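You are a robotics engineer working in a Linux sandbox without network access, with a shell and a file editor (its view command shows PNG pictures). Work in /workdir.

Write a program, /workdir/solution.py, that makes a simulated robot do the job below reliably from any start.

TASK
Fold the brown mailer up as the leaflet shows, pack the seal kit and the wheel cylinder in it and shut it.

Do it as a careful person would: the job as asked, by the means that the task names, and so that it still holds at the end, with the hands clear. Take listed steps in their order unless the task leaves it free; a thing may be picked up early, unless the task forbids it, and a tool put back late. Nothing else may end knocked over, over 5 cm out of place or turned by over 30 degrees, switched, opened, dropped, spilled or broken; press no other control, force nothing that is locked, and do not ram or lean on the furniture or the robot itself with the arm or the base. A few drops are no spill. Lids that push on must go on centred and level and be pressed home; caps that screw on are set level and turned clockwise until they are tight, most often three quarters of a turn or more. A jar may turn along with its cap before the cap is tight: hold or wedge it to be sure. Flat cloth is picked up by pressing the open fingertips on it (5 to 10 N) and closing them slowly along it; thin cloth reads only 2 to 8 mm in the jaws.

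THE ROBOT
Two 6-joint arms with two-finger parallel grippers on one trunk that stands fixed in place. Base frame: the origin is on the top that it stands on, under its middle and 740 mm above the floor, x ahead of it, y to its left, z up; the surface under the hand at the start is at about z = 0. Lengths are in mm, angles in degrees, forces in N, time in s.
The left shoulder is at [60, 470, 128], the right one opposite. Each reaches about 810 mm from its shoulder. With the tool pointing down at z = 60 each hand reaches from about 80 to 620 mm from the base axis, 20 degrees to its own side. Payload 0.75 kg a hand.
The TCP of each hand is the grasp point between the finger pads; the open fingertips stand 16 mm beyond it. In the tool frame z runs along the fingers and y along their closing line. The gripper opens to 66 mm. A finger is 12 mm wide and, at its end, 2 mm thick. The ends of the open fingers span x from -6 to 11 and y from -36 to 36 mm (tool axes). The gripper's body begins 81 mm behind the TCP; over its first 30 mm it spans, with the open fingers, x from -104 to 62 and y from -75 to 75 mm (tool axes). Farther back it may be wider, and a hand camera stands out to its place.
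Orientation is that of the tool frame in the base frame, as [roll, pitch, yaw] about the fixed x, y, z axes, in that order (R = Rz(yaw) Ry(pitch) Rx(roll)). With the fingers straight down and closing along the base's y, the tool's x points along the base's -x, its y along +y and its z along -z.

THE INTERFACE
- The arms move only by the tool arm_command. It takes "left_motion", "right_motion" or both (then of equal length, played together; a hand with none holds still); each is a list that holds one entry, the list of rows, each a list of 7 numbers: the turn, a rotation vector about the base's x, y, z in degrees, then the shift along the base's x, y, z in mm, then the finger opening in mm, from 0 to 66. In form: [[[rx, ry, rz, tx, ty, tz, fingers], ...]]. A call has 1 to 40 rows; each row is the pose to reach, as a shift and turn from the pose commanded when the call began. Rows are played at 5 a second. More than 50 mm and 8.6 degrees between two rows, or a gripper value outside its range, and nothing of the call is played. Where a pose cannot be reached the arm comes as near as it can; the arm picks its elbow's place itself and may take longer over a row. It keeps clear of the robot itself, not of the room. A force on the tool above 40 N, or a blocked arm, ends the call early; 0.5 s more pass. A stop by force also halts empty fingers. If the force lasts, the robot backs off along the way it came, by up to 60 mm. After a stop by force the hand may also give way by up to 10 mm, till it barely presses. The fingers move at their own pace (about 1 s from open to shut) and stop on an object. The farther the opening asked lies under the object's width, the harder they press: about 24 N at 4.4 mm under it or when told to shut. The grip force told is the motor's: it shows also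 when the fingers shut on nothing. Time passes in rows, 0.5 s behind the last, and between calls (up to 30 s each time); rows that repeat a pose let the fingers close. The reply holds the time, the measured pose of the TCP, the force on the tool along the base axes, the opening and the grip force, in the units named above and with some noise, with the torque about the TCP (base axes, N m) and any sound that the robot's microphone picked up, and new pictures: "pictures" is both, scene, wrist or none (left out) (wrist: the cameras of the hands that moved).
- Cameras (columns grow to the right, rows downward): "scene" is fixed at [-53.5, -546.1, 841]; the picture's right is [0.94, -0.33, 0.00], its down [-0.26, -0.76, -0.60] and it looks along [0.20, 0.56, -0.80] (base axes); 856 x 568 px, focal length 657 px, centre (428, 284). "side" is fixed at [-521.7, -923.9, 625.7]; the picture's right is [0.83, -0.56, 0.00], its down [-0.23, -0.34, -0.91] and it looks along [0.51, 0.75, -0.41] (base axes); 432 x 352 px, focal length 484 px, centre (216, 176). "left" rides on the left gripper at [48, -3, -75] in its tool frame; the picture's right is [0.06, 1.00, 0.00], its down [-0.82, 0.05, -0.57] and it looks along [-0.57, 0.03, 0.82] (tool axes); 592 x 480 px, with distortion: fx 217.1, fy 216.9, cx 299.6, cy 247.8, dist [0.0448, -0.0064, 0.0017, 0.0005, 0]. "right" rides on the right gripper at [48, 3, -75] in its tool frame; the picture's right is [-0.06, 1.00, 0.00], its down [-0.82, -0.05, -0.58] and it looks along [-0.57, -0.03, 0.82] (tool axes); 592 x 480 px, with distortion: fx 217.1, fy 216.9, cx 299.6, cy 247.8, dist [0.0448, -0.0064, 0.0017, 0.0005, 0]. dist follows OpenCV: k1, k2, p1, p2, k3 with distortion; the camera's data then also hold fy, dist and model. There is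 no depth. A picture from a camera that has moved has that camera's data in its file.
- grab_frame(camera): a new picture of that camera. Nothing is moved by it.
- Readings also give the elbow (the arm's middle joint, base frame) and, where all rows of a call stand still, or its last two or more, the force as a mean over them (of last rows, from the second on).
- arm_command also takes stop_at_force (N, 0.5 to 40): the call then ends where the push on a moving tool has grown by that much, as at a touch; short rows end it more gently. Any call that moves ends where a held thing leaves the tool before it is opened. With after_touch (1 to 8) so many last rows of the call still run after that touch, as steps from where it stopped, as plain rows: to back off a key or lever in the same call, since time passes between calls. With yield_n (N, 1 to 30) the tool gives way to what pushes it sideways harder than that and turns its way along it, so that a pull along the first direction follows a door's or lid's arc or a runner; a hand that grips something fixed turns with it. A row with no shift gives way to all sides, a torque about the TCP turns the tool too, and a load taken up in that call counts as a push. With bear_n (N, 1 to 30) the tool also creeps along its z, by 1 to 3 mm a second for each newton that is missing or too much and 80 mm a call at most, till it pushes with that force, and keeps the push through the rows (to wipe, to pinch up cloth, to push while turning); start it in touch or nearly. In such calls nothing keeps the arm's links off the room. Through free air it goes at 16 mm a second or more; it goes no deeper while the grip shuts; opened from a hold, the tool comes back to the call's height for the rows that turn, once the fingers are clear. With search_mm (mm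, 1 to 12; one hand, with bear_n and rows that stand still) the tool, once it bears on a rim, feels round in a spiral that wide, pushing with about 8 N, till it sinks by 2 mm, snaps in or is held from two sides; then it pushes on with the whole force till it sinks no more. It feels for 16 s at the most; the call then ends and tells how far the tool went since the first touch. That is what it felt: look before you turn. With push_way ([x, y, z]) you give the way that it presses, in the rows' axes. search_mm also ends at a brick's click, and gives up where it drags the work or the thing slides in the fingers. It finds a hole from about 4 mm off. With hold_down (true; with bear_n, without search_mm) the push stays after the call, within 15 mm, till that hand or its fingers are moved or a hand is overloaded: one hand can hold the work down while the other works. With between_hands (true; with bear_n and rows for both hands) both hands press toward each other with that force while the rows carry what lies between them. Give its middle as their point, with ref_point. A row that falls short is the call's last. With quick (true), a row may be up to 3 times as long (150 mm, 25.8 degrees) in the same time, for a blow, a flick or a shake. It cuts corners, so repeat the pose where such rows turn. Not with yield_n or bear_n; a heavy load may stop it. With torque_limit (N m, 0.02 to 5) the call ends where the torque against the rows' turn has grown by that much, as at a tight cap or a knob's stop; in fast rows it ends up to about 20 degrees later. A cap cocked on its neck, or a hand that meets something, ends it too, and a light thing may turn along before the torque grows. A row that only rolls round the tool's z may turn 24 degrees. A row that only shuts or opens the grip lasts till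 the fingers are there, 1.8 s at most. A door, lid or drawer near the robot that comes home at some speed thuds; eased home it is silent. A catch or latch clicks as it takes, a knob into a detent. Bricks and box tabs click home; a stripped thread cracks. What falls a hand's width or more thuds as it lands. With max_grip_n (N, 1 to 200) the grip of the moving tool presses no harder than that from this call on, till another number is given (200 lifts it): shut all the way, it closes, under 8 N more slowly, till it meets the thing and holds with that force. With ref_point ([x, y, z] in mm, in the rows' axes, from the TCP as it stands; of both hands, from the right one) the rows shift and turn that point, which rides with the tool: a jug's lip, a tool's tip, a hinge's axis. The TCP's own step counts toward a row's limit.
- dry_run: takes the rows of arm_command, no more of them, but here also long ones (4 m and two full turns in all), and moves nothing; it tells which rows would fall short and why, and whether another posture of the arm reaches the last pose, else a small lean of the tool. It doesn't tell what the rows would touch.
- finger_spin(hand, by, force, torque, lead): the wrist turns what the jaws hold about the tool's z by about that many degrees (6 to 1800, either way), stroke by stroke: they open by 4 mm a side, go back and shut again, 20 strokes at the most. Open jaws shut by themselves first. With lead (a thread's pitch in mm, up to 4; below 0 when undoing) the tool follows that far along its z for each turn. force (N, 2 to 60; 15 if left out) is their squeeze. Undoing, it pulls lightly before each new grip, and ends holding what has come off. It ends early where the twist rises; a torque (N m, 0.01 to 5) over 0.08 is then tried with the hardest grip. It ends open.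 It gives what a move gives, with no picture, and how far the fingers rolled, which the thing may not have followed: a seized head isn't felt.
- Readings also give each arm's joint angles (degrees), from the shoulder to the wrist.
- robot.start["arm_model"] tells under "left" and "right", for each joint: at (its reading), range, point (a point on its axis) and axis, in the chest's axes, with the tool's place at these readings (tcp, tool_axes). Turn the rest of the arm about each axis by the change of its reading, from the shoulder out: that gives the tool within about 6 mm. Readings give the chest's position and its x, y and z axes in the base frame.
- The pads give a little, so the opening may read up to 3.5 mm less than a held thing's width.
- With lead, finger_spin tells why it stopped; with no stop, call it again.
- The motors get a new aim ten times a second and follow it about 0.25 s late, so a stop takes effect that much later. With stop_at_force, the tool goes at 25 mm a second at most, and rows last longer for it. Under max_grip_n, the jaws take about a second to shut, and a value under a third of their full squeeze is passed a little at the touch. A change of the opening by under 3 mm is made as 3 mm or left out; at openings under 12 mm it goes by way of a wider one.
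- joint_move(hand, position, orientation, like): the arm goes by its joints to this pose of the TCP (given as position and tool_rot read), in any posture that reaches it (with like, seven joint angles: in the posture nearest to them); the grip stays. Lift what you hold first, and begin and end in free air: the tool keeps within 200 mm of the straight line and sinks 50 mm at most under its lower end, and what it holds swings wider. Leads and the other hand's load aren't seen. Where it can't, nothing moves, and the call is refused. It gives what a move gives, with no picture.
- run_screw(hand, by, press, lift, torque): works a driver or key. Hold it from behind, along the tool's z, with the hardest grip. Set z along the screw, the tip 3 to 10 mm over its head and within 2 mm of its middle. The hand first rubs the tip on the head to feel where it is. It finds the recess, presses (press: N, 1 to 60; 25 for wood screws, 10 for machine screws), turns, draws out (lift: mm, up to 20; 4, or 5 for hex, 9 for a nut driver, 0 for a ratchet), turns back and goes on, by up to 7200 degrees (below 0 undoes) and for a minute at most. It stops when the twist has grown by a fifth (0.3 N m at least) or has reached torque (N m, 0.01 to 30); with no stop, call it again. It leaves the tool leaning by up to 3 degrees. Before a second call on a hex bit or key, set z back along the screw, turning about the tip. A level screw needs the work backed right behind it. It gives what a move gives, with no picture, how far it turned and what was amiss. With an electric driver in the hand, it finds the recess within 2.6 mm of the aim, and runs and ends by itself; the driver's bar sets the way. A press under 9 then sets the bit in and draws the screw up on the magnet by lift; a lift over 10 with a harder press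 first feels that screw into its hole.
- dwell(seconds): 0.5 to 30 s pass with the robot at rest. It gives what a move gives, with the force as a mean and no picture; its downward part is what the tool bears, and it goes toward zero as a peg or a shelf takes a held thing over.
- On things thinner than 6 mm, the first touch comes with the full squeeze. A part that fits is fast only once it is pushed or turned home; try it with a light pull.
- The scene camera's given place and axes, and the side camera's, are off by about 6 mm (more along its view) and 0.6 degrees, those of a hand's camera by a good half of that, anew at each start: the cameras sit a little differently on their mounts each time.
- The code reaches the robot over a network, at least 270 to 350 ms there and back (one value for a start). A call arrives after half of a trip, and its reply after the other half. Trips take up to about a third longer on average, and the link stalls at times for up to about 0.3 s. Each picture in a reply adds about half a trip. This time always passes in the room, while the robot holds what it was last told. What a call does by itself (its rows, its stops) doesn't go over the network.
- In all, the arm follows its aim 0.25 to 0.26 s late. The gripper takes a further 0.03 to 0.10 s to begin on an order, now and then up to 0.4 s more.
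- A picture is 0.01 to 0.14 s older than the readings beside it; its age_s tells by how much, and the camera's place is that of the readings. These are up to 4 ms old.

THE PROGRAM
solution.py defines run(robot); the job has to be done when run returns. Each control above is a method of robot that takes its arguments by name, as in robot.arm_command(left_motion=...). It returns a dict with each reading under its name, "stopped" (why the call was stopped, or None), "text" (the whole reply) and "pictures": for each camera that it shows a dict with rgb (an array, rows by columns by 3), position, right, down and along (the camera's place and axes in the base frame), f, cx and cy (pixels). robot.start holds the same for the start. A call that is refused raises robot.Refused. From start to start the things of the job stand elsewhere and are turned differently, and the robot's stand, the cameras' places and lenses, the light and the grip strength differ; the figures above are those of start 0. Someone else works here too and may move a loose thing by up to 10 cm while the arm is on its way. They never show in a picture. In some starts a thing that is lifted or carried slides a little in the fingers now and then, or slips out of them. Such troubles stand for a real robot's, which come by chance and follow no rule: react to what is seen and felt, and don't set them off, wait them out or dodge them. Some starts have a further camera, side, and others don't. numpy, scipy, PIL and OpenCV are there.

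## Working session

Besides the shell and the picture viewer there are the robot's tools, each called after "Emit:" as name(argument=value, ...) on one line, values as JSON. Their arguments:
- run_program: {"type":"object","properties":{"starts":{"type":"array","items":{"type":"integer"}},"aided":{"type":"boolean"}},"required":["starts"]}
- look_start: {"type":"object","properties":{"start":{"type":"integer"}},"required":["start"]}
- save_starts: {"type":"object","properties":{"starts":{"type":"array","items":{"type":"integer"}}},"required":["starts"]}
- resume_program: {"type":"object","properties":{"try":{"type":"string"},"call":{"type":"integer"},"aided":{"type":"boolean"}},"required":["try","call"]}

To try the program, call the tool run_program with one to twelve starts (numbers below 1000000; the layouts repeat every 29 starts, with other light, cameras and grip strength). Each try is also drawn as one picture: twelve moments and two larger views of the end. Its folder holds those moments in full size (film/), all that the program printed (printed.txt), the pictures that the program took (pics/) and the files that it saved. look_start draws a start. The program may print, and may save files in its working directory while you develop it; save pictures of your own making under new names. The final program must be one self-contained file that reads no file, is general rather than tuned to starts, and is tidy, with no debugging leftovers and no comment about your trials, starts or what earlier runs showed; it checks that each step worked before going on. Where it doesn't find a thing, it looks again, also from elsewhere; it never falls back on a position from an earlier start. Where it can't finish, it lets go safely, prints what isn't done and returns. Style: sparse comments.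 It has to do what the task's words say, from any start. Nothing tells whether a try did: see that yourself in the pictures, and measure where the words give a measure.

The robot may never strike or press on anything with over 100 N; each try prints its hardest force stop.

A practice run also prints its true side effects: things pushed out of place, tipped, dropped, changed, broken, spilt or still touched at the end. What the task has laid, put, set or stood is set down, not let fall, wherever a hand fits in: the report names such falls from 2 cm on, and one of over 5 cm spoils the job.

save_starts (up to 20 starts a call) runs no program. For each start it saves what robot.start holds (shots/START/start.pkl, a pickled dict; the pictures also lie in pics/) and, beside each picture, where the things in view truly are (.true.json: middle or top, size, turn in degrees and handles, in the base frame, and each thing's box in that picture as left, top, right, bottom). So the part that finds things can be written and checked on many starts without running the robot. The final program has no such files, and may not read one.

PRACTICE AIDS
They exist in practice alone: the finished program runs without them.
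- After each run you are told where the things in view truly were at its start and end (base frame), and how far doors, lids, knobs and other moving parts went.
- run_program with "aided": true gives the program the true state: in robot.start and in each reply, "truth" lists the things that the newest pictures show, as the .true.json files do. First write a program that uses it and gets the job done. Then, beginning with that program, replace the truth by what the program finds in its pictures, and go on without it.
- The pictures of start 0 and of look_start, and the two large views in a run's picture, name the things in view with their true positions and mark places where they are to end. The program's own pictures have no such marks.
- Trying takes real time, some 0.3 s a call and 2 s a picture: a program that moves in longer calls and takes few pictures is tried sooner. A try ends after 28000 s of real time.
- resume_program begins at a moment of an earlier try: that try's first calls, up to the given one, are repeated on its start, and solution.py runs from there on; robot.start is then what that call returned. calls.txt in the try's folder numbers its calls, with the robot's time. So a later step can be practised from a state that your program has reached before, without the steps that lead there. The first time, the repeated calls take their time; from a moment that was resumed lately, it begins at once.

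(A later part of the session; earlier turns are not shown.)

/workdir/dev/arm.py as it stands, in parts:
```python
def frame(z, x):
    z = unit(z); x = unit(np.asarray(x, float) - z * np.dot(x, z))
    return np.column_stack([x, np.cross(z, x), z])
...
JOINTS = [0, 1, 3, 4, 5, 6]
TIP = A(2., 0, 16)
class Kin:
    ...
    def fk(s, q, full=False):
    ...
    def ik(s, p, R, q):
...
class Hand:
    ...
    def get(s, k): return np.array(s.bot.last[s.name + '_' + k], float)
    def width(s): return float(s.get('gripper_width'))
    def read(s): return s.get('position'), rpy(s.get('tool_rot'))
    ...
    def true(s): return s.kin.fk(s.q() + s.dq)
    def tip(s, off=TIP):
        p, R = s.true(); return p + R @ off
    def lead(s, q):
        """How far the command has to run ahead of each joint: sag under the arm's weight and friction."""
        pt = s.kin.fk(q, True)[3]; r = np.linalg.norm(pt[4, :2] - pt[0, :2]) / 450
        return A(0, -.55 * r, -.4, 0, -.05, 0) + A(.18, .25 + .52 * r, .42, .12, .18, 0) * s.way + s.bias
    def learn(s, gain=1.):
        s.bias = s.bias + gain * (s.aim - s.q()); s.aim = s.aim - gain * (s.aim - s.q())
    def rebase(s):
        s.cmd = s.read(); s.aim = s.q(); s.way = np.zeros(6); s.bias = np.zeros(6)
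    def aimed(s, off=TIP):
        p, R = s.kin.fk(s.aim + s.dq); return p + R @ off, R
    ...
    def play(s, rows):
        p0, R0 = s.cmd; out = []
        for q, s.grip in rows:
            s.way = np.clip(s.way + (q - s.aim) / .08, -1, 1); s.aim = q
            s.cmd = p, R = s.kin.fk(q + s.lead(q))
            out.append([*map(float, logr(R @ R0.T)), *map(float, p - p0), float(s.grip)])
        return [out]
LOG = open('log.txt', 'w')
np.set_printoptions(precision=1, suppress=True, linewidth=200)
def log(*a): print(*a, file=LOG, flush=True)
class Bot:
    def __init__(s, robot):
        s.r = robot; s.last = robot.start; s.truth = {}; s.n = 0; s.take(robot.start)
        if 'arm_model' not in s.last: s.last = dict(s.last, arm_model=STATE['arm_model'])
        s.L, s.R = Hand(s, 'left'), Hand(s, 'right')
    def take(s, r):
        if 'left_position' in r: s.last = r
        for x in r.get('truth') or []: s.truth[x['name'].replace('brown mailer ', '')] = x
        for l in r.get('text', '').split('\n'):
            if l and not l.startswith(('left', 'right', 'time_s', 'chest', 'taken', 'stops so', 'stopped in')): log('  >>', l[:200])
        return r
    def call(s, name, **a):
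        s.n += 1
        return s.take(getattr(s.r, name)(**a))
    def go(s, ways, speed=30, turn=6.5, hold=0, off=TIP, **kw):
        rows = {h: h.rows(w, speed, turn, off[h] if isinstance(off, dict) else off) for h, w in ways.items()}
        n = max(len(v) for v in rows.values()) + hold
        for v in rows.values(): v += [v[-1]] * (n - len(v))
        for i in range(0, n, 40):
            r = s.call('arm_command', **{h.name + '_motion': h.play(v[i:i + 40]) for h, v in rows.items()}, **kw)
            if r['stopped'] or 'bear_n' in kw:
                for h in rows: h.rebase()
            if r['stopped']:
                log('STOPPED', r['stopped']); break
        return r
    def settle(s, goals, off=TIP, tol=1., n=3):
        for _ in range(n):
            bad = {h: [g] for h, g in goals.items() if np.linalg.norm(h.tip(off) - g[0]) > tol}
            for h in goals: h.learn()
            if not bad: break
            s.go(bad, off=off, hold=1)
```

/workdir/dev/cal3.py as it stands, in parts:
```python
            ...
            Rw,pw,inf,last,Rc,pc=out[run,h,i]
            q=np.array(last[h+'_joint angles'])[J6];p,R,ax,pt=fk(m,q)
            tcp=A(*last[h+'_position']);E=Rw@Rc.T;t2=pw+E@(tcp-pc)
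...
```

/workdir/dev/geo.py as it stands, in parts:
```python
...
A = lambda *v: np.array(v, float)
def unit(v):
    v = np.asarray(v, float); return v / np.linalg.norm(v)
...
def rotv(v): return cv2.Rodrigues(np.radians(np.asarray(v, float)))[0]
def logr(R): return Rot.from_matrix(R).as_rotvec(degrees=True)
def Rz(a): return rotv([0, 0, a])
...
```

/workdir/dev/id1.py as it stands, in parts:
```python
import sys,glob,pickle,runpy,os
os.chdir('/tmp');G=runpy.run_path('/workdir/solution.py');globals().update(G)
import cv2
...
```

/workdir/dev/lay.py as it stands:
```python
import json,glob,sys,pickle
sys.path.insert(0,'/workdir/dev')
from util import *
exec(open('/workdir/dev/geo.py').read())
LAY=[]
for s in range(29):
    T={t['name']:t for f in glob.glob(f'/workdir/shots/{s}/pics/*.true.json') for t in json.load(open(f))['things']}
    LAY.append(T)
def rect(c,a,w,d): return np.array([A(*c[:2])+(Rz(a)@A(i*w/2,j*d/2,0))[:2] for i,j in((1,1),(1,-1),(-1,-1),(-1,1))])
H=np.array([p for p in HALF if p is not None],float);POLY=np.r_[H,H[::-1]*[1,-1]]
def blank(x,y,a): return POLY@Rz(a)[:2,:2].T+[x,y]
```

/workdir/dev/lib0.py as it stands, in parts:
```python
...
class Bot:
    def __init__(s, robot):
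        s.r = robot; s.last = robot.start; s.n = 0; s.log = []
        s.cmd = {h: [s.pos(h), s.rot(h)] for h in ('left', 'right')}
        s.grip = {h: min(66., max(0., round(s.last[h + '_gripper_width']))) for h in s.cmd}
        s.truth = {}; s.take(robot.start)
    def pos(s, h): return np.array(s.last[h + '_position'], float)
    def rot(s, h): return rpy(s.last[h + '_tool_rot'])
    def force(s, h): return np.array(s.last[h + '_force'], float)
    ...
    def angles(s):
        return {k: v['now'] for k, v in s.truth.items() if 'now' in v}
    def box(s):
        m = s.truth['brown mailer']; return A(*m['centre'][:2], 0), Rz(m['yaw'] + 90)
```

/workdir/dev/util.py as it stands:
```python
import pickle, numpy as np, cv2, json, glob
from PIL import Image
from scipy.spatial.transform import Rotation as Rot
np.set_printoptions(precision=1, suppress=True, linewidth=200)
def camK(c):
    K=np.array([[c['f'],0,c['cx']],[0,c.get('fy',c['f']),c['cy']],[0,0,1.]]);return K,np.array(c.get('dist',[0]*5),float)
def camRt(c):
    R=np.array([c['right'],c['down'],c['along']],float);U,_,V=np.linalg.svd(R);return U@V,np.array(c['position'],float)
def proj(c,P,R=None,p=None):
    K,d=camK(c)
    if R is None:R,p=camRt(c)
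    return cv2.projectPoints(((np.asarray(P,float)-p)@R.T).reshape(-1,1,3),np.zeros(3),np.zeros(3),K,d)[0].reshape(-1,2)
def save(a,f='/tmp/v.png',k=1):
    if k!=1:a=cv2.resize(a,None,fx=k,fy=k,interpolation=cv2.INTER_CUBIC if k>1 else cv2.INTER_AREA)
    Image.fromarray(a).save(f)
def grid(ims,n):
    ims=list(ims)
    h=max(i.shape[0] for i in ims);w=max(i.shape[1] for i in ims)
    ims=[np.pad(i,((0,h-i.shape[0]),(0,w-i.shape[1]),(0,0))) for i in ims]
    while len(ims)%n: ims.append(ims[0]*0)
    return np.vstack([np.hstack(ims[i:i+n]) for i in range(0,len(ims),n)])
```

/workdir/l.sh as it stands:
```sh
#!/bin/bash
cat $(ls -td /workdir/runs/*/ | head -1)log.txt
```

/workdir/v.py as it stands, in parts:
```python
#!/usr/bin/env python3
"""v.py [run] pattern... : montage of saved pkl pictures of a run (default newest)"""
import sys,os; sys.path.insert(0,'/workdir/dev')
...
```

View /tmp/v.png

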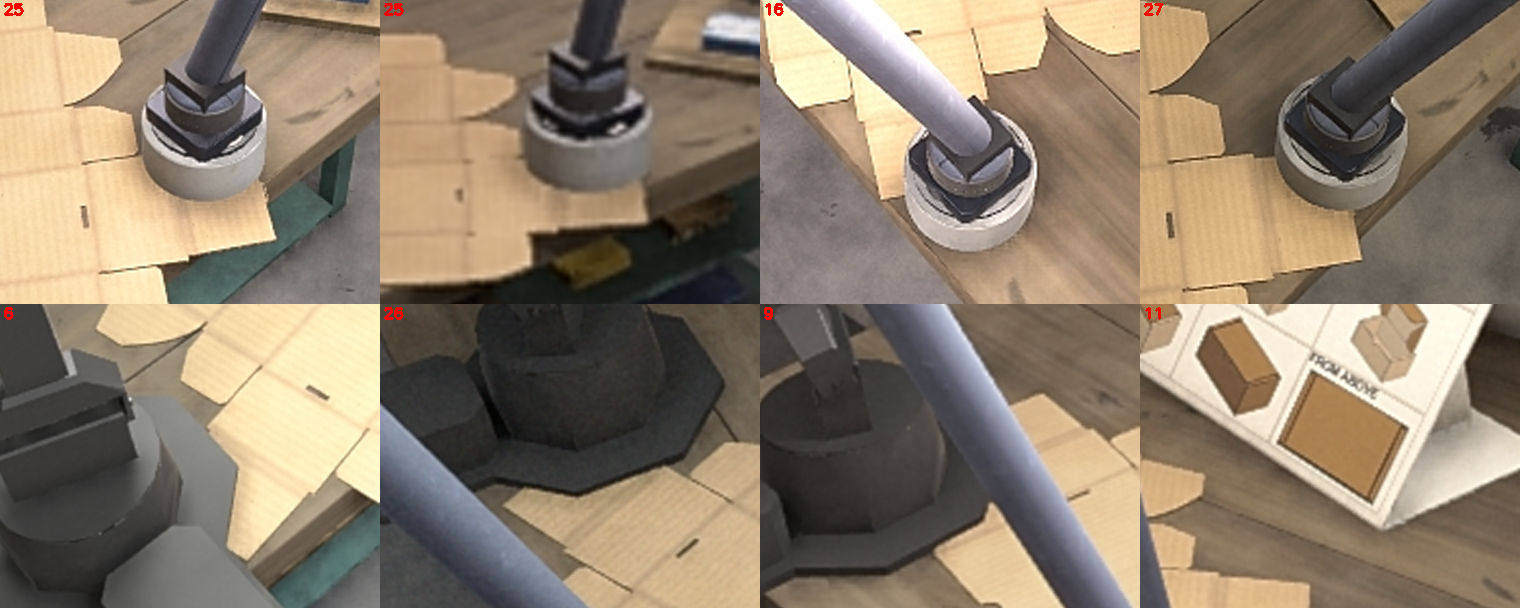

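```bash
cd /workdir
grep -h '>>' runs/*/log.txt | cut -c1-160 | sort | uniq -c | sort -rn | head; tail -5 runs/012_start0/calls.txt | cut -c1-300; tail -22 runs/012_start0/log.txt | cut -c1-150
python3 - <<'E'
exec(open('/workdir/dev/lay.py').read())
T={}
for s in (18,21,0,17): 
  for k,v in LAY[s].items():
    if 'mailer' in k and k not in T: T[k]=v;print(k[13:],v.get('size'),end='; ')
st=pickle.load(open('shots/0/start.pkl','rb'));print(st['arm_model']['left'])
E
```

```text
      4   >> stops so far: 1, the hardest at 40 N
      1   >> stopped in row 2 (right hand): the force on the tool passed its limit at 40 N (the readings are from after the stop); the commanded pose is now the measure
42 79.6 s grab_frame
43 85.5 s arm_command
44 85.8 s grab_frame
45 91.5 s arm_command
46 91.8 s grab_frame
17 arc40 t 30.5 ([159.0, 147.0, 2.0], 11.0, 0) {}
18 arc 60 l tip [-85.2 -29.4  51.3] err [-4.2 -1.4 -1.3] F [3.2 5.7 0.3] w 65.9
19 arc60 t 33.1 ([159.0, 147.0, 2.0], 11.0, 0) {}
21 rel t 34.8 ([159.0, 147.0, 2.0], 11.0, 0) {}
23 fold 70 l tip [-131.7  -27.8   31.8] err [-60.6   0.2 -17.9] F [6.6 9.5 1.4] w 0.0
24 fold70 t 38.3 ([159.0, 147.0, 2.0], 11.0, 0) {}
26 back70 t 40.1 ([159.0, 147.0, 2.0], 11.0, 0) {}
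27 fold 90 l tip [-83.6 -26.4  60.3] err [-30.1   1.6   6.8] F [ -8.1 -12.   -4.1] w 0.0
28 fold90 t 44.4 ([159.0, 147.0, 2.0], 11.0, 0) {}
30 back90 t 48.4 ([159.0, 147.0, 2.0], 11.0, 0) {}
31 fold 110 l tip [-65.  -26.2  57.7] err [-29.4   1.8   6.7] F [ -7.3 -11.8  -4.3] w 0.0
32 fold110 t 53.2 ([159.0, 147.0, 2.0], 11.0, 0) {}
34 back110 t 57.7 ([159.0, 147.0, 2.0], 11.0, 0) {}
35 fold 130 l tip [-49.8 -26.   48.9] err [-30.2   2.    6.2] F [-3.6 -6.2  1.5] w 0.0
36 fold130 t 63.1 ([159.0, 147.0, 2.0], 11.0, 0) {}
38 back130 t 68.1 ([159.0, 147.0, 2.0], 11.0, 0) {}
39 fold 150 l tip [-37.2 -26.6  39.4] err [-29.8   1.4  10.2] F [-1.2 -1.6  4.5] w 0.0
40 fold150 t 73.9 ([159.0, 147.0, 2.0], 11.0, 0) {}
42 back150 t 79.3 ([159.0, 147.0, 2.0], 11.0, 0) {}
43 fold 170 l tip [-30.8 -25.9  23.8] err [-30.2   2.1  11.3] F [-1.  -1.5  4.6] w 0.0
44 fold170 t 85.5 ([159.0, 147.0, 2.0], 11.0, 0) {}
46 back170 t 91.5 ([159.0, 147.0, 2.0], 11.0, 0) {}
 [176.0, 103.0, 3.0]; inside [132.0, 76.0]; right lid wing None; lid None; tuck flap None; back wall None; right back ear None; left lid wing None; left back ear None; right outer wall None; right wall top None; right inner wall None; left outer wall None; left wall top None; {'at': [53.99, 27.78, 0.0, 54.38, 0.06, 98.54, 53.86], 'range': [[-175.0, 175.0], [-104.0, 70.0], [0.0, 0.0], [2.0, 178.0], [-175.0, 175.0], [-105.0, 126.0], [-175.0, 175.0]], 'point': [[60.0, 470.0, -48.0], [60.0, 470.0, 0.0], [60.0, 470.0, 0.0], [173.2, 314.3, 237.7], [289.7, 154.0, 265.0], [347.9, 73.9, 278.6], [347.1, 74.8, 173.9]], 'axis': [[0.0, 0.0, -1.0], [0.8089, 0.5879, 0.0], [0.0, 0.0, 0.0], [0.8089, 0.5879, 0.0], [-0.5824, 0.8014, -0.1364], [0.809, 0.5878, -0.001], [0.008, -0.0093, 0.9999]], 'slides': [False, False, False, False, False, False, False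], 'tcp': [346.4, 75.7, 78.9], 'tool_axes': [[-1.0, 0.0015, 0.0072], [0.0016, 1.0, 0.0093], [-0.0072, 0.0093, -0.9999]]}
```

```bash
cd /workdir; mkdir -p dev/old; mv dev/e[1-9].py dev/cal?.py dev/id?.py dev/old/ 2>/dev/null; cp dev/arm.py dev/dbg.py mock.py dev/old/
cat > dev/box.py <<'E'
def mirrored(half): return half + [(u, -v) for u, v in half[::-1] if v]
def panels():
    """name: (parent, point on the crease, way in which the flat panel points, outline)"""
    P = dict(base=(None, (0, 0), (1, 0), mirrored([(-51.5, 88.2), (51.5, 88.2)])),
             front=('base', (-51.5, 0), (-1, 0), mirrored([(-116.6, 85), (-51.5, 85)])),
             back=('base', (51.5, 0), (1, 0), mirrored([(51.5, 85), (116.5, 85)])),
             lid=('back', (116.5, 0), (1, 0), mirrored([(116.5, 77), (216.1, 77)])),
             tuck=('lid', (216.1, 0), (1, 0), mirrored([(216.1, 72.6), (255, 72.4), (263, 70), (268.5, 65.6), (272.3, 60), (274.2, 52)])))
    ear = [(54.5, 85), (58, 132.3), (98.4, 132.3), (113, 106.3), (114.8, 85)]
    wing = [(120, 77), (124.5, 97.7), (131.8, 108.4), (141, 118), (150.7, 126), (160.3, 132.8), (189.5, 132.9), (209, 77)]
    band = lambda w0, v0, w1, v1: [(-w0, v0), (-w1, v1), (w1, v1), (w0, v0)]
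    for s, n in ((1, 'L'), (-1, 'R')):
        for name, parent, v, poly in (('fear', 'front', 85, [(-u, v) for u, v in ear]), ('bear', 'back', 85, ear), ('wing', 'lid', 77, wing),
                                      ('outer', 'base', 88.2, band(52.9, 88.2, 52.9, 153.2)), ('top', 'outer' + n, 153.2, band(48.7, 153.2, 48.7, 160)),
                                      ('inner', 'top' + n, 160, band(48.7, 160, 45.7, 223))):
            P[name + n] = (parent, (0, s * v), (0, s), [(u, s * v) for u, v in poly])
    return P
PANELS = panels()
class Mailer:
    """Pose and crease angles. Its frame: origin under the middle of the floor, u toward the lid, v to the left."""
    def __init__(s):
        s.p, s.yaw, s.angle = np.zeros(3), 0., dict.fromkeys(PANELS, 0.)
    def at(s, *p): return s.p + Rz(s.yaw) @ A(*p)
    def way(s, *p): return Rz(s.yaw) @ A(*p)
    def local(s, p): return (p - s.p) @ Rz(s.yaw)
    def aim(s, heading, tilt, roll=0): return aim(heading + s.yaw, tilt, roll)
    def frames(s, **angle):
        F = {}
        for name, (parent, at, out, _) in PANELS.items():
            if parent is None: F[name] = Rz(s.yaw), s.p; continue
            R, t = F[parent]; h = A(*at, 1.5); Q = rotv(A(out[1], -out[0], 0) * angle.get(name, s.angle[name]))
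            F[name] = R @ Q, t + R @ (h - Q @ h)
        return F
    def on(s, name, u, v, z=1.5, **angle):
        R, t = s.frames(**angle)[name]; return R @ A(u, v, z) + t
E
python3 - <<'E'
s=open('/workdir/dev/arm.py').read()
i=s.index("LOG = open")
s=s[:i]+'''class Bot:
    def __init__(s, robot):
        s.r = robot; s.last = robot.start; s.box = Mailer()
        s.L, s.R = Hand(s, 'left'), Hand(s, 'right')
    def call(s, name, **a):
        r = getattr(s.r, name)(**a)
        if 'left_position' in r: s.last = r
        return r
    def go(s, ways, speed=30, turn=6.5, hold=1, off=TIP, **kw):
        rows = {h: h.rows(w, speed, turn, off[h] if isinstance(off, dict) else off) for h, w in ways.items()}
        n = max(len(v) for v in rows.values()) + hold
        for v in rows.values(): v += [v[-1]] * (n - len(v))
        for i in range(0, n, 40):
            r = s.call('arm_command', **{h.name + '_motion': h.play(v[i:i + 40]) for h, v in rows.items()}, **kw)
            if r['stopped']:
                for h in rows: h.rebase()
                break
        return r
    def settle(s, goals, off=TIP, tol=1., n=3):
        for _ in range(n):
            bad = {h: [g] for h, g in goals.items() if np.linalg.norm(h.tip(off) - g[0]) > tol}
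            for h in goals: h.learn()
            if not bad: break
            s.go(bad, off=off)
'''
open('/workdir/dev/arm.py','w').write(s)
E
cat > dev/dbg.py <<'E'
import pickle, os, json
LOG = open('log.txt', 'w')
np.set_printoptions(precision=1, suppress=True, linewidth=200)
def log(*a): print(*a, file=LOG, flush=True)
TRUTH, TRACE, N = {}, [], [0]
NAMES = {'front wall': 'front', 'back wall': 'back', 'lid': 'lid', 'tuck flap': 'tuck'}
for _s, _n in (('left', 'L'), ('right', 'R')):
    NAMES.update({_s + k: v + _n for k, v in ((' front ear', 'fear'), (' back ear', 'bear'), (' lid wing', 'wing'), (' outer wall', 'outer'), (' wall top', 'top'), (' inner wall', 'inner'))})
KNOWN = tuple(h + k + ':' for h in ('left_', 'right_') for k in ('position', 'tool_rot', 'force', 'torque', 'gripper_width', 'gripper_force', 'joint angles', 'elbow')) + ('time_s', 'chest', 'taken', 'stops so')
def take(r):
    for x in r.get('truth') or []:
        k = x['name'].replace('brown mailer ', ''); TRUTH[NAMES.get(k, k)] = x
_call, _go = Bot.call, Bot.go
def _logged(s, name, **a):
    N[0] += 1; r = _call(s, name, **a); take(r)
    for l in r.get('text', '').split('\n'):
        if l and not l.startswith(KNOWN) and name != 'grab_frame': log(N[0], '>>', l[:230])
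    return r
def _traced(s, ways, *a, **k):
    q0 = {h: h.q() for h in ways}
    r = _go(s, ways, *a, **k)
    for h in ways:
        TRACE.append(dict(n=N[0], h=h.name, q0=q0[h], q=h.q(), aim=h.aim, way=h.way, bias=h.bias, qc=h.aim + h.lead(h.aim), F=h.get('force'), M=h.get('torque'), z=h.tip()[2], stop=r['stopped']))
    pickle.dump(TRACE, open('trace.pkl', 'wb'))
    return r
Bot.call, Bot.go = _logged, _traced
def show(b, tag, *hs, off=TIP):
    m = b.box
    for h in hs or (b.L, b.R):
        log(N[0], tag, h.name[0], 'tip', m.local(h.tip(off)), 'err', (h.tip(off) - h.aimed(off)[0]) @ Rz(m.yaw), 'F', (h.get('force') @ Rz(m.yaw)).round(), 'w', h.width())
def peek(b, tag, cams=('scene',), use=True, **expect):
    TRUTH.clear(); m = b.box
    if hasattr(b.r, 'expect'):
        b.r.expect(b, tag, expect); return
    for c in cams:
        r = b.call('grab_frame', camera=c)
        pickle.dump((r, b.last), open('%03d_%s_%s.pkl' % (N[0], tag, c), 'wb'))
    t = TRUTH.get('brown mailer')
    log(N[0], tag, 't', b.last['time_s'], t and (t['centre'], t['yaw'] + 90, t['tilt']), ' '.join('%s=%.0f' % (k, TRUTH[k]['now']) for k in PANELS if abs(TRUTH.get(k, {}).get('now', 0)) >= 1.5))
    if use:
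        if t and t['tilt'] < 3: m.p, m.yaw = A(*t['centre'][:2], 0), t['yaw'] + 90
        m.angle.update({k: TRUTH[k]['now'] for k in PANELS if 'now' in TRUTH.get(k, {})})
DQ0 = A(2.0, .4, -.5, -3.3, -.4, .2), A(-.2, 0, .3, -.3, .25, -4.3)
def steps(robot, todo):
    """Runs the steps; /workdir/resume.pkl (if there) is the state saved after one of them."""
    old = pickle.load(open('/workdir/resume.pkl', 'rb')) if os.path.exists('/workdir/resume.pkl') else None
    if old: robot.start.setdefault('arm_model', old['arm_model'])
    b = Bot(robot); model = robot.start['arm_model']; take(robot.start)
    if hasattr(robot, 'expect'): robot.bot = b
    if old:
        for h in (b.L, b.R): vars(h).update(old[h.name])
        vars(b.box).update(old['box']); vars(b).update(old['bot']); N[0] = old['n']
        todo = todo[[n for n, _ in todo].index(old['step']) + 1:]
        if hasattr(robot, 'expect'): robot.place(old)
    for name, f in todo:
        log('==', name); f(b)
        st = dict(step=name, n=N[0], arm_model=model, box=vars(b.box), last={k: v for k, v in b.last.items() if k != 'pictures'},
                  bot={k: v for k, v in vars(b).items() if k not in ('r', 'last', 'box', 'L', 'R')})
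        for h in (b.L, b.R): st[h.name] = {k: v for k, v in vars(h).items() if k not in ('bot', 'kin')}
        pickle.dump(st, open('state_%s.pkl' % name, 'wb'))
E
cat > b.sh <<'E'
#!/bin/bash
cd /workdir; cat dev/geo.py dev/box.py dev/arm.py dev/dbg.py "$@" > solution.py; python3 -m py_compile solution.py
E
cat > rs.py <<'E'
#!/usr/bin/env python3
"""rs.py RUNNO STEP: arm a resume from the state saved after STEP (no args: disarm)"""
import sys,os,glob,pickle,shutil
if len(sys.argv)<2:
    if os.path.exists('/workdir/resume.pkl'): os.remove('/workdir/resume.pkl')
else:
    d=glob.glob('/workdir/runs/%03d*'%int(sys.argv[1]))[0];shutil.copy(f'{d}/state_{sys.argv[2]}.pkl','/workdir/resume.pkl')
    print('try',os.path.basename(d),'call',pickle.load(open('/workdir/resume.pkl','rb'))['n'])
E
chmod +x rs.py
cat > dev/chk.py <<'E'
"""clearance model (dev only)"""
from scipy.spatial import ConvexHull
import itertools
def boxv(x,y,z): return np.array(list(itertools.product(x,y,z)),float)
class Cvx:
    def __init__(s,name,V,step=7):
        s.name,s.V=name,np.array(V,float);H=ConvexHull(s.V);s.tri=H.simplices;s.triN=H.equations[:,:3]
        s.eq=np.unique(H.equations.round(4),axis=0);E={tuple(sorted(e)) for t in H.simplices for e in itertools.combinations(t,2)}
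        s.P=np.vstack([np.linspace(s.V[a],s.V[b],2+int(np.linalg.norm(s.V[a]-s.V[b])/step)) for a,b in E]);s.c=s.V.mean(0);s.r=np.linalg.norm(s.V-s.c,axis=1).max()
def dist(a,Ta,b,Tb,far=40):
    R=Tb[0].T@Ta[0];t=Tb[0].T@(Ta[1]-Tb[1])
    if np.linalg.norm(R@a.c+t-b.c)-a.r-b.r>far: return far
    return min(((a.P@R.T+t)@b.eq[:,:3].T+b.eq[:,3]).max(1).min(),(((b.P-t)@R)@a.eq[:,:3].T+a.eq[:,3]).max(1).min(),far)
def fing(sg,lo): 
    L=[((-3,7),(0,2),16),((-9,12),(1.2,9),0)] if lo else [((-9,12),(1.2,9),0),((-22,22),(3.6,27),-36),((-28,28),(5,32),-53),((-28,28),(5,32),-75)]
    return Cvx('tip' if lo else 'finger',np.vstack([boxv(x,[sg*k for k in y],[z]) for x,y,z in L]),4)
FING={(sg,lo):fing(sg,lo) for sg in(1,-1) for lo in(0,1)}
BODY=[Cvx('rail',boxv((-33,25),(-75,75),(-105,-75))),Cvx('cam',boxv((25,62),(-9,9),(-95,-72))),Cvx('block',boxv((-115,-55),(-22,22),(-148,-92))),
      Cvx('bracket',boxv((-60,-30),(-20,20),(-150,-115))),Cvx('body',boxv((-33,33),(-33,33),(-225,-105)))]
FORE=Cvx('forearm',boxv((-28,28),(-28,28),(0,300)),15)
ring=lambda r,c:[(c[0]+r*np.cos(a),c[1]+r*np.sin(a),c[2]) for a in np.arange(8)*np.pi/4]
FIX=[Cvx('polefoot',ring(50,(0,0,4))+ring(45,(0,0,60))+ring(30,(-5,0,100))),Cvx('pole',ring(22,(-5,0,90))+ring(22,(-100,0,650)),15)]
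ARMBASE=[Cvx('armbase',ring(75,(60,y,4))+ring(65,(60,y,90))) for y in(470,-470)]
PAN={k:Cvx(k,[(u,v,z) for u,v in p[3] for z in(0,3)],5) for k,p in PANELS.items()}
I3=(np.eye(3),np.zeros(3))
def hand_parts(kin,q,w):
    p,R,_,pt=kin.fk(q,True)
    out=[(c,(R,p+R[:,1]*k[0]*w/2)) for k,c in FING.items()]+[(c,(R,p)) for c in BODY]
    return out+[(FORE,(frame(pt[2]-pt[4],[0,0,1]),pt[4]))]
def box_parts(m): return [(PAN[k],T) for k,T in m.frames().items()]
def near(X,Y,far=40): return min(((dist(a,Ta,b,Tb,far),a.name,b.name) for a,Ta in X for b,Tb in Y),default=(far,'',''))
def lowest(X): return min(((c.V@T[0].T+T[1])[:,2].min(),c.name,'table') for c,T in X)
def leaflet(t):
    R=Rz(t['yaw']+90);return Cvx('leaflet',[R@A(u,v,z)+A(*t['centre'][:2],0) for v in(-210,210) for u,z in((-96,0),(96,0),(50,265),(60,265))],15)
def goods(T):
    a,b=A(*T['seal kit']['centre']),A(*T['wheel cylinder']['centre']);d=a-b;R=Rz(np.degrees(np.arctan2(d[1],d[0])));c=A(*(a+b)[:2]/2,0)
    return [Cvx('board',boxv((-95,95),(-80,80),(0,12))@R.T+c,15),Cvx('goods',boxv((-72,72),(-44,44),(12,39))@R.T+c,15)]
def draw(parts,az,el,ctr,size=380,W=380):
    f=Rz(az)@A(np.cos(np.radians(el)),0,-np.sin(np.radians(el)));r=Rz(az)@A(0,-1,0);d=np.cross(f,r)
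    im=np.full((W*4//5,W,3),255,np.uint8);zb=np.full(im.shape[:2],1e9,np.float32);Y,X=np.mgrid[:im.shape[0],:W]
    for col,L in parts:
        for c,T in L:
            V=(c.V@T[0].T+T[1]-ctr)@np.c_[r,d,f];V[:,:2]=V[:,:2]*W/size+(W/2,W*.4)
            for t,n in zip(c.tri,c.triN@T[0].T):
                if n@f>-1e-3: continue
                m=np.zeros(im.shape[:2],np.uint8);cv2.fillConvexPoly(m,np.int32(V[t,:2]*8),1,shift=3)
                k=np.linalg.lstsq(np.c_[V[t,:2],np.ones(3)],V[t,2],rcond=None)[0];z=np.clip(k[0]*X+k[1]*Y+k[2],V[t,2].min(),V[t,2].max())
                m=(m>0)&(z<zb);zb[m]=z[m];im[m]=np.array(col)*(.6+.4*abs(n@unit([.35,.55,.75])))
    return im
E
cat > mock.py <<'E'
#!/usr/bin/env python3
"""mock.py START [draw az el tag...]: run solution.py on ideal kinematics; reports reach and clearances per call"""
import sys,os,pickle,json,glob,numpy as np
sys.path.insert(0,'/workdir/dev');import util
s=int(sys.argv[1]);os.makedirs('/tmp/mock',exist_ok=True);os.chdir('/tmp/mock');ARG=sys.argv[2:]
exec(compile(open('/workdir/solution.py').read(),'solution.py','exec'));exec(open('/workdir/dev/chk.py').read())
st=pickle.load(open(f'/workdir/shots/{s}/start.pkl','rb'))
TT=[{t['name']:t for f in glob.glob(f'/workdir/shots/{k}/pics/*.true.json') for t in json.load(open(f))['things']} for k in range(29)];T=TT[s]
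ROOM=[(c,I3) for t in TT for c in([leaflet(t['box leaflet'])] if 'box leaflet' in t else [])+goods(t)]
IMS=[]
class M:
    class Refused(Exception):pass
    def __init__(s):
        s.start=dict(st,truth=list(T.values()));s.s={k:v for k,v in s.start.items() if k not in('pictures','text')};s.worst={};s.first=True
        s.k={h:Kin(st['arm_model'][h],A(0,0,128)) for h in('left','right')};s.q={h:s.k[h].q0 for h in s.k};s.hist={h:[] for h in s.k};s.w={h:66 for h in s.k}
    def place(s,old):
        s.first=False
        for h in s.k: s.k[h]=Kin(old['arm_model'][h],A(0,0,128));s.q[h]=s.k[h].ik(*old[h]['cmd'],old[h]['aim'])[0];s.w[h]=old[h]['grip'];s.qa=None
        s.s=s.bot.last=old['last']
    def parts(s):
        return {h:hand_parts(s.k[h],s.q[h]-H.lead(s.q[h])+H.dq,s.w[h]) for h,H in(('left',s.bot.L),('right',s.bot.R))}
    def note(s,k,d):
        if d[0]<s.worst.get(k,(99,))[0]: s.worst[k]=d
    def check(s,moved):
        P=s.parts();s.note('hh',near(P['left'],P['right']))
        for h in moved:
            X=[x for x in P[h] if x[0].name!='tip'];s.note(h[0]+'fix',near(P[h],[(c,I3) for c in FIX+ARMBASE]));s.note(h[0]+'low',lowest([x for x in X if x[0].name!='finger']));s.note(h[0]+'room',near(X[2:],ROOM,25))
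    def expect(s,b,tag,e):
        m=b.box
        if s.first: t=T['brown mailer'];m.p,m.yaw=A(*t['centre'][:2],0),t['yaw']+90;s.first=False
        if 'pose' in e: x,y,m.yaw=e.pop('pose');m.p=A(x,y,0)
        m.angle.update(e);P=s.parts();B=box_parts(m)
        for h in P: s.note(h[0]+'box',near([x for x in P[h] if x[0].name!='tip'],[x for x in B if x[0].name!='base']))
        print(tag,' '.join('%s:%.0f(%s/%s)'%(k,*d) for k,d in s.worst.items() if d[0]<(25 if k=='hh' or 'fix' in k else 12)));s.worst={}
        if ARG and any(a in tag for a in ARG[3:]):
            for az in ARG[1].split(','):
                im=draw([((235,190,130),B),((120,150,255),P['left']),((120,230,140),P['right']),((200,200,200),[(c,I3) for c in FIX])],m.yaw+float(az),float(ARG[2]),m.at(20,0,80),520);cv2.putText(im,tag,(3,14),0,.5,(255,0,0));IMS.append(im)
    def arm_command(s,**a):
        hs=[h for h in s.k if h+'_motion' in a];P0={h:s.k[h].fk(s.q[h]) for h in hs};PP=dict(P0)
        for i in range(len(a[hs[0]+'_motion'][0])):
            big=0
            for h in hs:
                r=a[h+'_motion'][0][i];p,R=P0[h][0]+r[3:6],rotv(r[:3])@P0[h][1];pp,RR=PP[h];PP[h]=p,R;big+=np.linalg.norm(p-pp)+np.linalg.norm(logr(R@RR.T))
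                assert np.linalg.norm(p-pp)<50 and np.linalg.norm(logr(R@RR.T))<8.6,('row too long',h,p-pp,logr(R@RR.T))
                s.q[h],e=s.k[h].ik(p,R,s.q[h]);s.hist[h].append(s.q[h]);s.w[h]=r[6]
            if big>3: s.check(hs)
        s.s=dict(s.s,stopped=None)
        for h in hs:
            q=np.zeros(7);q[JOINTS]=qa=s.q[h]-getattr(s.bot,h[0].upper()).lead(s.q[h]);p,R=s.k[h].fk(qa)
            s.s.update({h+'_position':p,h+'_tool_rot':Rot.from_matrix(R).as_euler('xyz',degrees=True),h+'_joint angles':q,h+'_gripper_width':s.w[h]})
        return s.s
    def dwell(s,**a): return s.s
    def grab_frame(s,camera): return dict(truth=s.start['truth'],pictures={})
m=M()
try: run(m);print('mock ok')
except Exception as e:
    import traceback;tb=traceback.extract_tb(e.__traceback__);L=open('/workdir/solution.py').read().split('\n');print('FAIL',repr(e),[(t.name,t.lineno,L[t.lineno-1].strip()[:90] if 'solution' in t.filename else '') for t in tb[3:6]])
for h,v in m.hist.items():
    if len(v)>1:print(h,np.min(v,0).round(),np.max(v,0).round(),'maxstep',np.abs(np.diff(v,axis=0)).max(0).round())
if IMS: util.save(util.grid(IMS,min(4,len(IMS))))
E
cat > dev/e10.py <<'E'
def start(b):
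    b.L.dq, b.R.dq = DQ0; peek(b, 'start')
def press(b, h, p, R, grip, depth=4., off=TIP):
    b.go({h: [(p + A(0, 0, 30), R, grip), (p + A(0, 0, 8),)]}, off=off); b.settle({h: (p + A(0, 0, 6), R)}, off=off, tol=.7, n=2)
    b.go({h: [(p - A(0, 0, depth),)]}, off=off, speed=4)
def drag(b):
    L, m = b.L, b.box
    for u, v, roll, da, dp in ((0, 0, 90, 20, A(-20, 10, 0)), (84, 0, 90, 20, A(-20, 10, 0)), (0, 120, 0, 20, A(0, 0, 0))):
        R = m.aim(-90, 0, roll); p = m.at(u, v, 3)
        b.go({L: [(p + A(0, 0, 80), R)]}); press(b, L, p, R, 66, 3); show(b, 'press', L); log(L.get('torque')); peek(b, 'pressed', ('left',))
        b.go({L: [(L.aimed()[0] + dp, Rz(da) @ R)]}, turn=3, speed=10); show(b, 'dragged', L); log(L.get('torque'))
        peek(b, 'dragged', ('left',)); b.go({L: [(L.aimed()[0] + A(0, 0, 60),)]})
def run(robot): steps(robot, [('start', start), ('drag', drag)])
E
./rs.py; ./b.sh dev/e10.py; ./mock.py 0
```

```text
start 
pressed 
dragged lbox:10(finger/front)
pressed lbox:5(finger/back)
dragged lbox:5(finger/back)
pressed lbox:5(finger/outerL)
dragged lbox:5(finger/outerL)
mock ok
left [ 56. -25.  66.  -0.  46.  -9.] [ 74.  22. 145.   4.  93. 107.] maxstep [5. 6. 9. 2. 8. 9.]
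```

Emit:
run_program(starts=[0], aided=true)

```text
start 0: the program crashed; ended at 0 s after 0 calls; force stops 0; side effects: none; picture: runs/014_start0/film.png
truly, at the start (base frame, mm): brown mailer middle [159.0, 145.0, 2.0], turned -79.0 degrees; seal kit middle [77.0, -302.0, 20.0], turned 164.0 degrees; brown mailer inside top [163.0, 146.0, 3.0], turned -79.0 degrees; wheel cylinder middle [104.0, -210.0, 25.0], turned 164.0 degrees; brown mailer right lid wing middle [341.0, 77.0, 2.0], turned to 0.0 degrees (shut 90.0, open 0.0); brown mailer right back ear middle [260.0, 55.0, 2.0], turned to 0.0 degrees (shut 90.0, open 0.0); brown mailer lid middle [322.0, 176.0, 2.0], turned to -0.0 degrees (shut 90.0, open 0.0); brown mailer tuck flap middle [399.0, 191.0, 2.0], turned to -0.0 degrees (shut 90.0, open 0.0); brown mailer back wall middle [241.0, 161.0, 2.0], turned to -0.0 degrees (shut 90.0, open 0.0); blue shorts middle [345.0, -374.0, 33.0], its own corners (two of the hem, then the upper outer ends) [[337.0, -426.0, 1.0], [454.0, -421.0, 1.0], [468.0, -313.0, 3.0], [319.0, -286.0, 3.0]], the middle of its top edge [424.0, -358.0, 1.0], 18% lying open; box leaflet middle [577.0, 127.0, 133.0], turned -96.0 degrees; brown mailer right outer wall middle [182.0, 26.0, 2.0], turned to -0.0 degrees (shut 90.0, open 0.0); brown mailer right wall top middle [188.0, -9.0, 2.0], turned to -0.0 degrees (shut 90.0, open 0.0); brown mailer right inner wall middle [195.0, -43.0, 2.0], turned to -0.0 degrees (shut 90.0, open 0.0); brown mailer left lid wing middle [303.0, 275.0, 2.0], turned to 0.0 degrees (shut 90.0, open 0.0); brown mailer left back ear middle [220.0, 266.0, 2.0], turned to 0.0 degrees (shut 90.0, open 0.0)
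truly, at the end (base frame, mm): brown mailer middle [159.0, 145.0, 2.0], turned -79.0 degrees; seal kit middle [77.0, -302.0, 20.0], turned 164.0 degrees; brown mailer inside top [163.0, 146.0, 3.0], turned -79.0 degrees; wheel cylinder middle [104.0, -210.0, 25.0], turned 164.0 degrees; brown mailer right lid wing middle [341.0, 77.0, 2.0], turned to 0.0 degrees (shut 90.0, open 0.0); brown mailer right back ear middle [260.0, 55.0, 2.0], turned to 0.0 degrees (shut 90.0, open 0.0); brown mailer lid middle [322.0, 176.0, 2.0], turned to -0.0 degrees (shut 90.0, open 0.0); brown mailer tuck flap middle [399.0, 191.0, 2.0], turned to -0.0 degrees (shut 90.0, open 0.0); brown mailer back wall middle [241.0, 161.0, 2.0], turned to -0.0 degrees (shut 90.0, open 0.0); blue shorts middle [345.0, -374.0, 33.0], its own corners (two of the hem, then the upper outer ends) [[337.0, -426.0, 1.0], [454.0, -421.0, 1.0], [468.0, -313.0, 3.0], [319.0, -286.0, 3.0]], the middle of its top edge [424.0, -358.0, 1.0], 18% lying open; box leaflet middle [577.0, 127.0, 133.0], turned -96.0 degrees; brown mailer right outer wall middle [182.0, 26.0, 2.0], turned to -0.0 degrees (shut 90.0, open 0.0); brown mailer right wall top middle [188.0, -9.0, 2.0], turned to -0.0 degrees (shut 90.0, open 0.0); brown mailer right inner wall middle [195.0, -43.0, 2.0], turned to -0.0 degrees (shut 90.0, open 0.0); brown mailer left lid wing middle [303.0, 275.0, 2.0], turned to 0.0 degrees (shut 90.0, open 0.0); brown mailer left back ear middle [220.0, 266.0, 2.0], turned to 0.0 degrees (shut 90.0, open 0.0)
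truly, parts that move: brown mailer right lid wing turns from 90 (shut) to 0 (open) degrees: 0 at the start, 0 to 0 on the way, 0 at the end; brown mailer right back ear turns from 90 (shut) to 0 (open) degrees: 0 at the start, 0 to 0 on the way, 0 at the end; brown mailer lid turns from 90 (shut) to 0 (open) degrees: -0 at the start, -0 to -0 on the way, -0 at the end; brown mailer tuck flap turns from 90 (shut) to 0 (open) degrees: -0 at the start, -0 to -0 on the way, -0 at the end; brown mailer back wall turns from 90 (shut) to 0 (open) degrees: -0 at the start, -0 to -0 on the way, -0 at the end; brown mailer right outer wall turns from 90 (shut) to 0 (open) degrees: -0 at the start, -0 to -0 on the way, -0 at the end; brown mailer right wall top turns from 90 (shut) to 0 (open) degrees: -0 at the start, -0 to -0 on the way, -0 at the end; brown mailer right inner wall turns from 90 (shut) to 0 (open) degrees: -0 at the start, -0 to -0 on the way, -0 at the end
Traceback (most recent call last):
  File "solution.py", line 297, in run
    def run(robot): steps(robot, [('start', start), ('drag', drag)])
                    ~~~~~^^^^^^^^^^^^^^^^^^^^^^^^^^^^^^^^^^^^^^^^^^^
  File "solution.py", line 280, in steps
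    log('==', name); f(b)
                     ~^^^
  File "solution.py", line 286, in start
    b.L.dq, b.R.dq = DQ0; peek(b, 'start')
                          ~~~~^^^^^^^^^^^^
  File "solution.py", line 258, in peek
    b.r.expect(b, tag, expect); return
    ~~~~~~~~~~^^^^^^^^^^^^^^^^
TypeError: Robot.__getattr__.<locals>.call() takes 0 positional arguments but 3 were given
```

```bash
cd /workdir; ./l.sh
```

```text
== start
```

```bash
cd /workdir; sed -i "s/hasattr(b.r, 'expect')/MOCK/; s/hasattr(robot, 'expect')/MOCK/; s/^TRUTH, TRACE, N = /MOCK = os.getcwd() == '\/tmp\/mock'\nTRUTH, TRACE, N = /" dev/dbg.py; grep -n MOCK dev/dbg.py
./rs.py; ./b.sh dev/e10.py; ./mock.py 0 | tail -2
```

```text
5:MOCK = os.getcwd() == '/tmp/mock'
34:    if MOCK:
50:    if MOCK: robot.bot = b
55:        if MOCK: robot.place(old)
mock ok
left [ 56. -25.  66.  -0.  46.  -9.] [ 74.  22. 145.   4.  93. 107.] maxstep [5. 6. 9. 2. 8. 9.]
```

Emit:
run_program(starts=[0], aided=true)

```text
start 0: the program ran to its end; ended at 41 s after 28 calls; force stops 0; side effects: none; picture: runs/015_start0/film.png
truly, at the start (base frame, mm): brown mailer middle [159.0, 145.0, 2.0], turned -79.0 degrees; seal kit middle [77.0, -302.0, 20.0], turned 164.0 degrees; brown mailer inside top [163.0, 146.0, 3.0], turned -79.0 degrees; wheel cylinder middle [104.0, -210.0, 25.0], turned 164.0 degrees; brown mailer right lid wing middle [341.0, 77.0, 2.0], turned to 0.0 degrees (shut 90.0, open 0.0); brown mailer right back ear middle [260.0, 55.0, 2.0], turned to 0.0 degrees (shut 90.0, open 0.0); brown mailer lid middle [322.0, 176.0, 2.0], turned to -0.0 degrees (shut 90.0, open 0.0); brown mailer tuck flap middle [399.0, 191.0, 2.0], turned to -0.0 degrees (shut 90.0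, open 0.0); brown mailer back wall middle [241.0, 161.0, 2.0], turned to -0.0 degrees (shut 90.0, open 0.0); blue shorts middle [345.0, -374.0, 33.0], its own corners (two of the hem, then the upper outer ends) [[337.0, -426.0, 1.0], [454.0, -421.0, 1.0], [468.0, -313.0, 3.0], [319.0, -286.0, 3.0]], the middle of its top edge [424.0, -358.0, 1.0], 18% lying open; box leaflet middle [577.0, 127.0, 133.0], turned -96.0 degrees; brown mailer right outer wall middle [182.0, 26.0, 2.0], turned to -0.0 degrees (shut 90.0, open 0.0); brown mailer right wall top middle [188.0, -9.0, 2.0], turned to -0.0 degrees (shut 90.0, open 0.0); brown mailer right inner wall middle [195.0, -43.0, 2.0], turned to -0.0 degrees (shut 90.0, open 0.0); brown mailer left lid wing middle [303.0, 275.0, 2.0], turned to 0.0 degrees (shut 90.0, open 0.0); brown mailer left back ear middle [220.0, 266.0, 2.0], turned to 0.0 degrees (shut 90.0, open 0.0)
truly, at the end (base frame, mm): brown mailer middle [117.0, 148.0, 2.0], turned -70.0 degrees; seal kit middle [77.0, -302.0, 20.0], turned 164.0 degrees; brown mailer inside top [121.0, 149.0, 3.0], turned -70.0 degrees; wheel cylinder middle [104.0, -210.0, 25.0], turned 164.0 degrees; brown mailer left outer wall middle [77.0, 262.0, 2.0], turned to -0.0 degrees (shut 90.0, open 0.0); brown mailer left wall top middle [64.0, 295.0, 2.0], turned to 1.0 degrees (shut 90.0, open 0.0); brown mailer left inner wall middle [53.0, 328.0, 2.0], turned to -0.0 degrees (shut 90.0, open 0.0); brown mailer left back ear middle [159.0, 277.0, 2.0], turned to 0.1 degrees (shut 90.0, open 0.0); brown mailer left front ear middle [3.0, 221.0, 2.0], turned to 0.1 degrees (shut 90.0, open 0.0); brown mailer back wall middle [197.0, 176.0, 2.0], turned to -0.0 degrees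 (shut 90.0, open 0.0); brown mailer front wall middle [39.0, 119.0, 2.0], turned to 0.1 degrees (shut 90.0, open 0.0); brown mailer left lid wing middle [240.0, 299.0, 2.0], turned to 0.1 degrees (shut 90.0, open 0.0); brown mailer lid middle [274.0, 204.0, 2.0], turned to -0.0 degrees (shut 90.0, open 0.0); brown mailer right outer wall middle [158.0, 34.0, 2.0], turned to -0.0 degrees (shut 90.0, open 0.0); brown mailer right back ear middle [231.0, 74.0, 2.0], turned to 0.4 degrees (shut 90.0, open 0.0); brown mailer right front ear middle [76.0, 19.0, 2.0], turned to 0.0 degrees (shut 90.0, open 0.0)
truly, parts that move: brown mailer right lid wing turns from 90 (shut) to 0 (open) degrees: 0 at the start, 0 to 0 on the way, 0 at the end; brown mailer right back ear turns from 90 (shut) to 0 (open) degrees: 0 at the start, 0 to 0.4 on the way, 0.4 at the end; brown mailer lid turns from 90 (shut) to 0 (open) degrees: -0 at the start, -0 to -0 on the way, -0 at the end; brown mailer tuck flap turns from 90 (shut) to 0 (open) degrees: -0 at the start, -0 to -0 on the way, -0 at the end; brown mailer back wall turns from 90 (shut) to 0 (open) degrees: -0 at the start, -0 to -0 on the way, -0 at the end; brown mailer right outer wall turns from 90 (shut) to 0 (open) degrees: -0 at the start, -0 to 0.2 on the way, -0 at the end; brown mailer right wall top turns from 90 (shut) to 0 (open) degrees: -0 at the start, -0 to -0 on the way, 0 at the end; brown mailer right inner wall turns from 90 (shut) to 0 (open) degrees: -0 at the start, -0 to -0 on the way, -0 at the end
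```

```bash
cd /workdir; ./l.sh
```

```text
== start
1 start t 0.0 ([159.0, 145.0, 2.0], 11.0, 0) 
== drag
2 >> left joints allow a turn about the tool's z of: [250.0, -90.0]
3 >> left joints allow a turn about the tool's z of: [260.0, -90.0]
4 >> left joints allow a turn about the tool's z of: [260.0, -90.0]
5 >> left joints allow a turn about the tool's z of: [260.0, -90.0]
6 >> left joints allow a turn about the tool's z of: [260.0, -90.0]
6 press l tip [0.1 0.7 4. ] err [0.1 0.6 4. ] F [-0. -1. 22.] w 65.9
[ 1.1  0.3 -0.1]
7 pressed t 9.0 ([159.0, 145.0, 2.0], 11.0, 0) 
8 >> left joints allow a turn about the tool's z of: [280.0, -70.0]
8 dragged l tip [-14.5  11.6   4.9] err [ 3.2 -2.   4.9] F [  6. -11.   8.] w 65.6
[ 0.7  0.2 -0.3]
9 dragged t 11.9 ([138.0, 147.0, 2.0], 14.0, 0) 
10 >> left joints allow a turn about the tool's z of: [280.0, -70.0]
11 >> left joints allow a turn about the tool's z of: [250.0, -100.0]
12 >> left joints allow a turn about the tool's z of: [250.0, -100.0]
13 >> left joints allow a turn about the tool's z of: [250.0, -100.0]
14 >> left joints allow a turn about the tool's z of: [250.0, -100.0]
15 >> left joints allow a turn about the tool's z of: [250.0, -100.0]
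15 press l tip [85.   0.7  3.9] err [1.  0.6 3.9] F [-2. -1. 22.] w 65.9
[ 1.1  0.5 -0.1]
16 pressed t 21.2 ([137.0, 147.0, 2.0], 14.0, 0) 
17 >> left joints allow a turn about the tool's z of: [270.0, -70.0]
17 dragged l tip [72.4 10.8  4.5] err [ 4.4 -3.5  4.5] F [ 8. -7.  7.] w 65.6
[ 0.4  0.3 -0.2]
18 dragged t 24.2 ([118.0, 143.0, 2.0], 18.0, 0) 
19 >> left joints allow a turn about the tool's z of: [270.0, -70.0]
20 >> left joints allow a turn about the tool's z of: [180.0, -160.0]
21 >> left joints allow a turn about the tool's z of: [180.0, -160.0]
22 >> left joints allow a turn about the tool's z of: [180.0, -160.0]
23 >> left joints allow a turn about the tool's z of: [180.0, -160.0]
24 >> left joints allow a turn about the tool's z of: [180.0, -160.0]
24 press l tip [  0.8 120.    4.2] err [ 0.8 -0.   4.2] F [-2.  3. 32.] w 65.9
[ 1.1 -0.7  0.2]
25 pressed t 36.4 ([118.0, 143.0, 2.0], 18.0, 0) 
26 >> left joints allow a turn about the tool's z of: [200.0, -140.0]
26 dragged l tip [  2.8 113.    4.8] err [ 2.7 -7.   4.8] F [ 3. -5. 16.] w 65.9
[ 0.6 -0.3 -0.3]
27 dragged t 39.3 ([118.0, 146.0, 2.0], 20.0, 0) 
28 >> left joints allow a turn about the tool's z of: [200.0, -140.0]
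```

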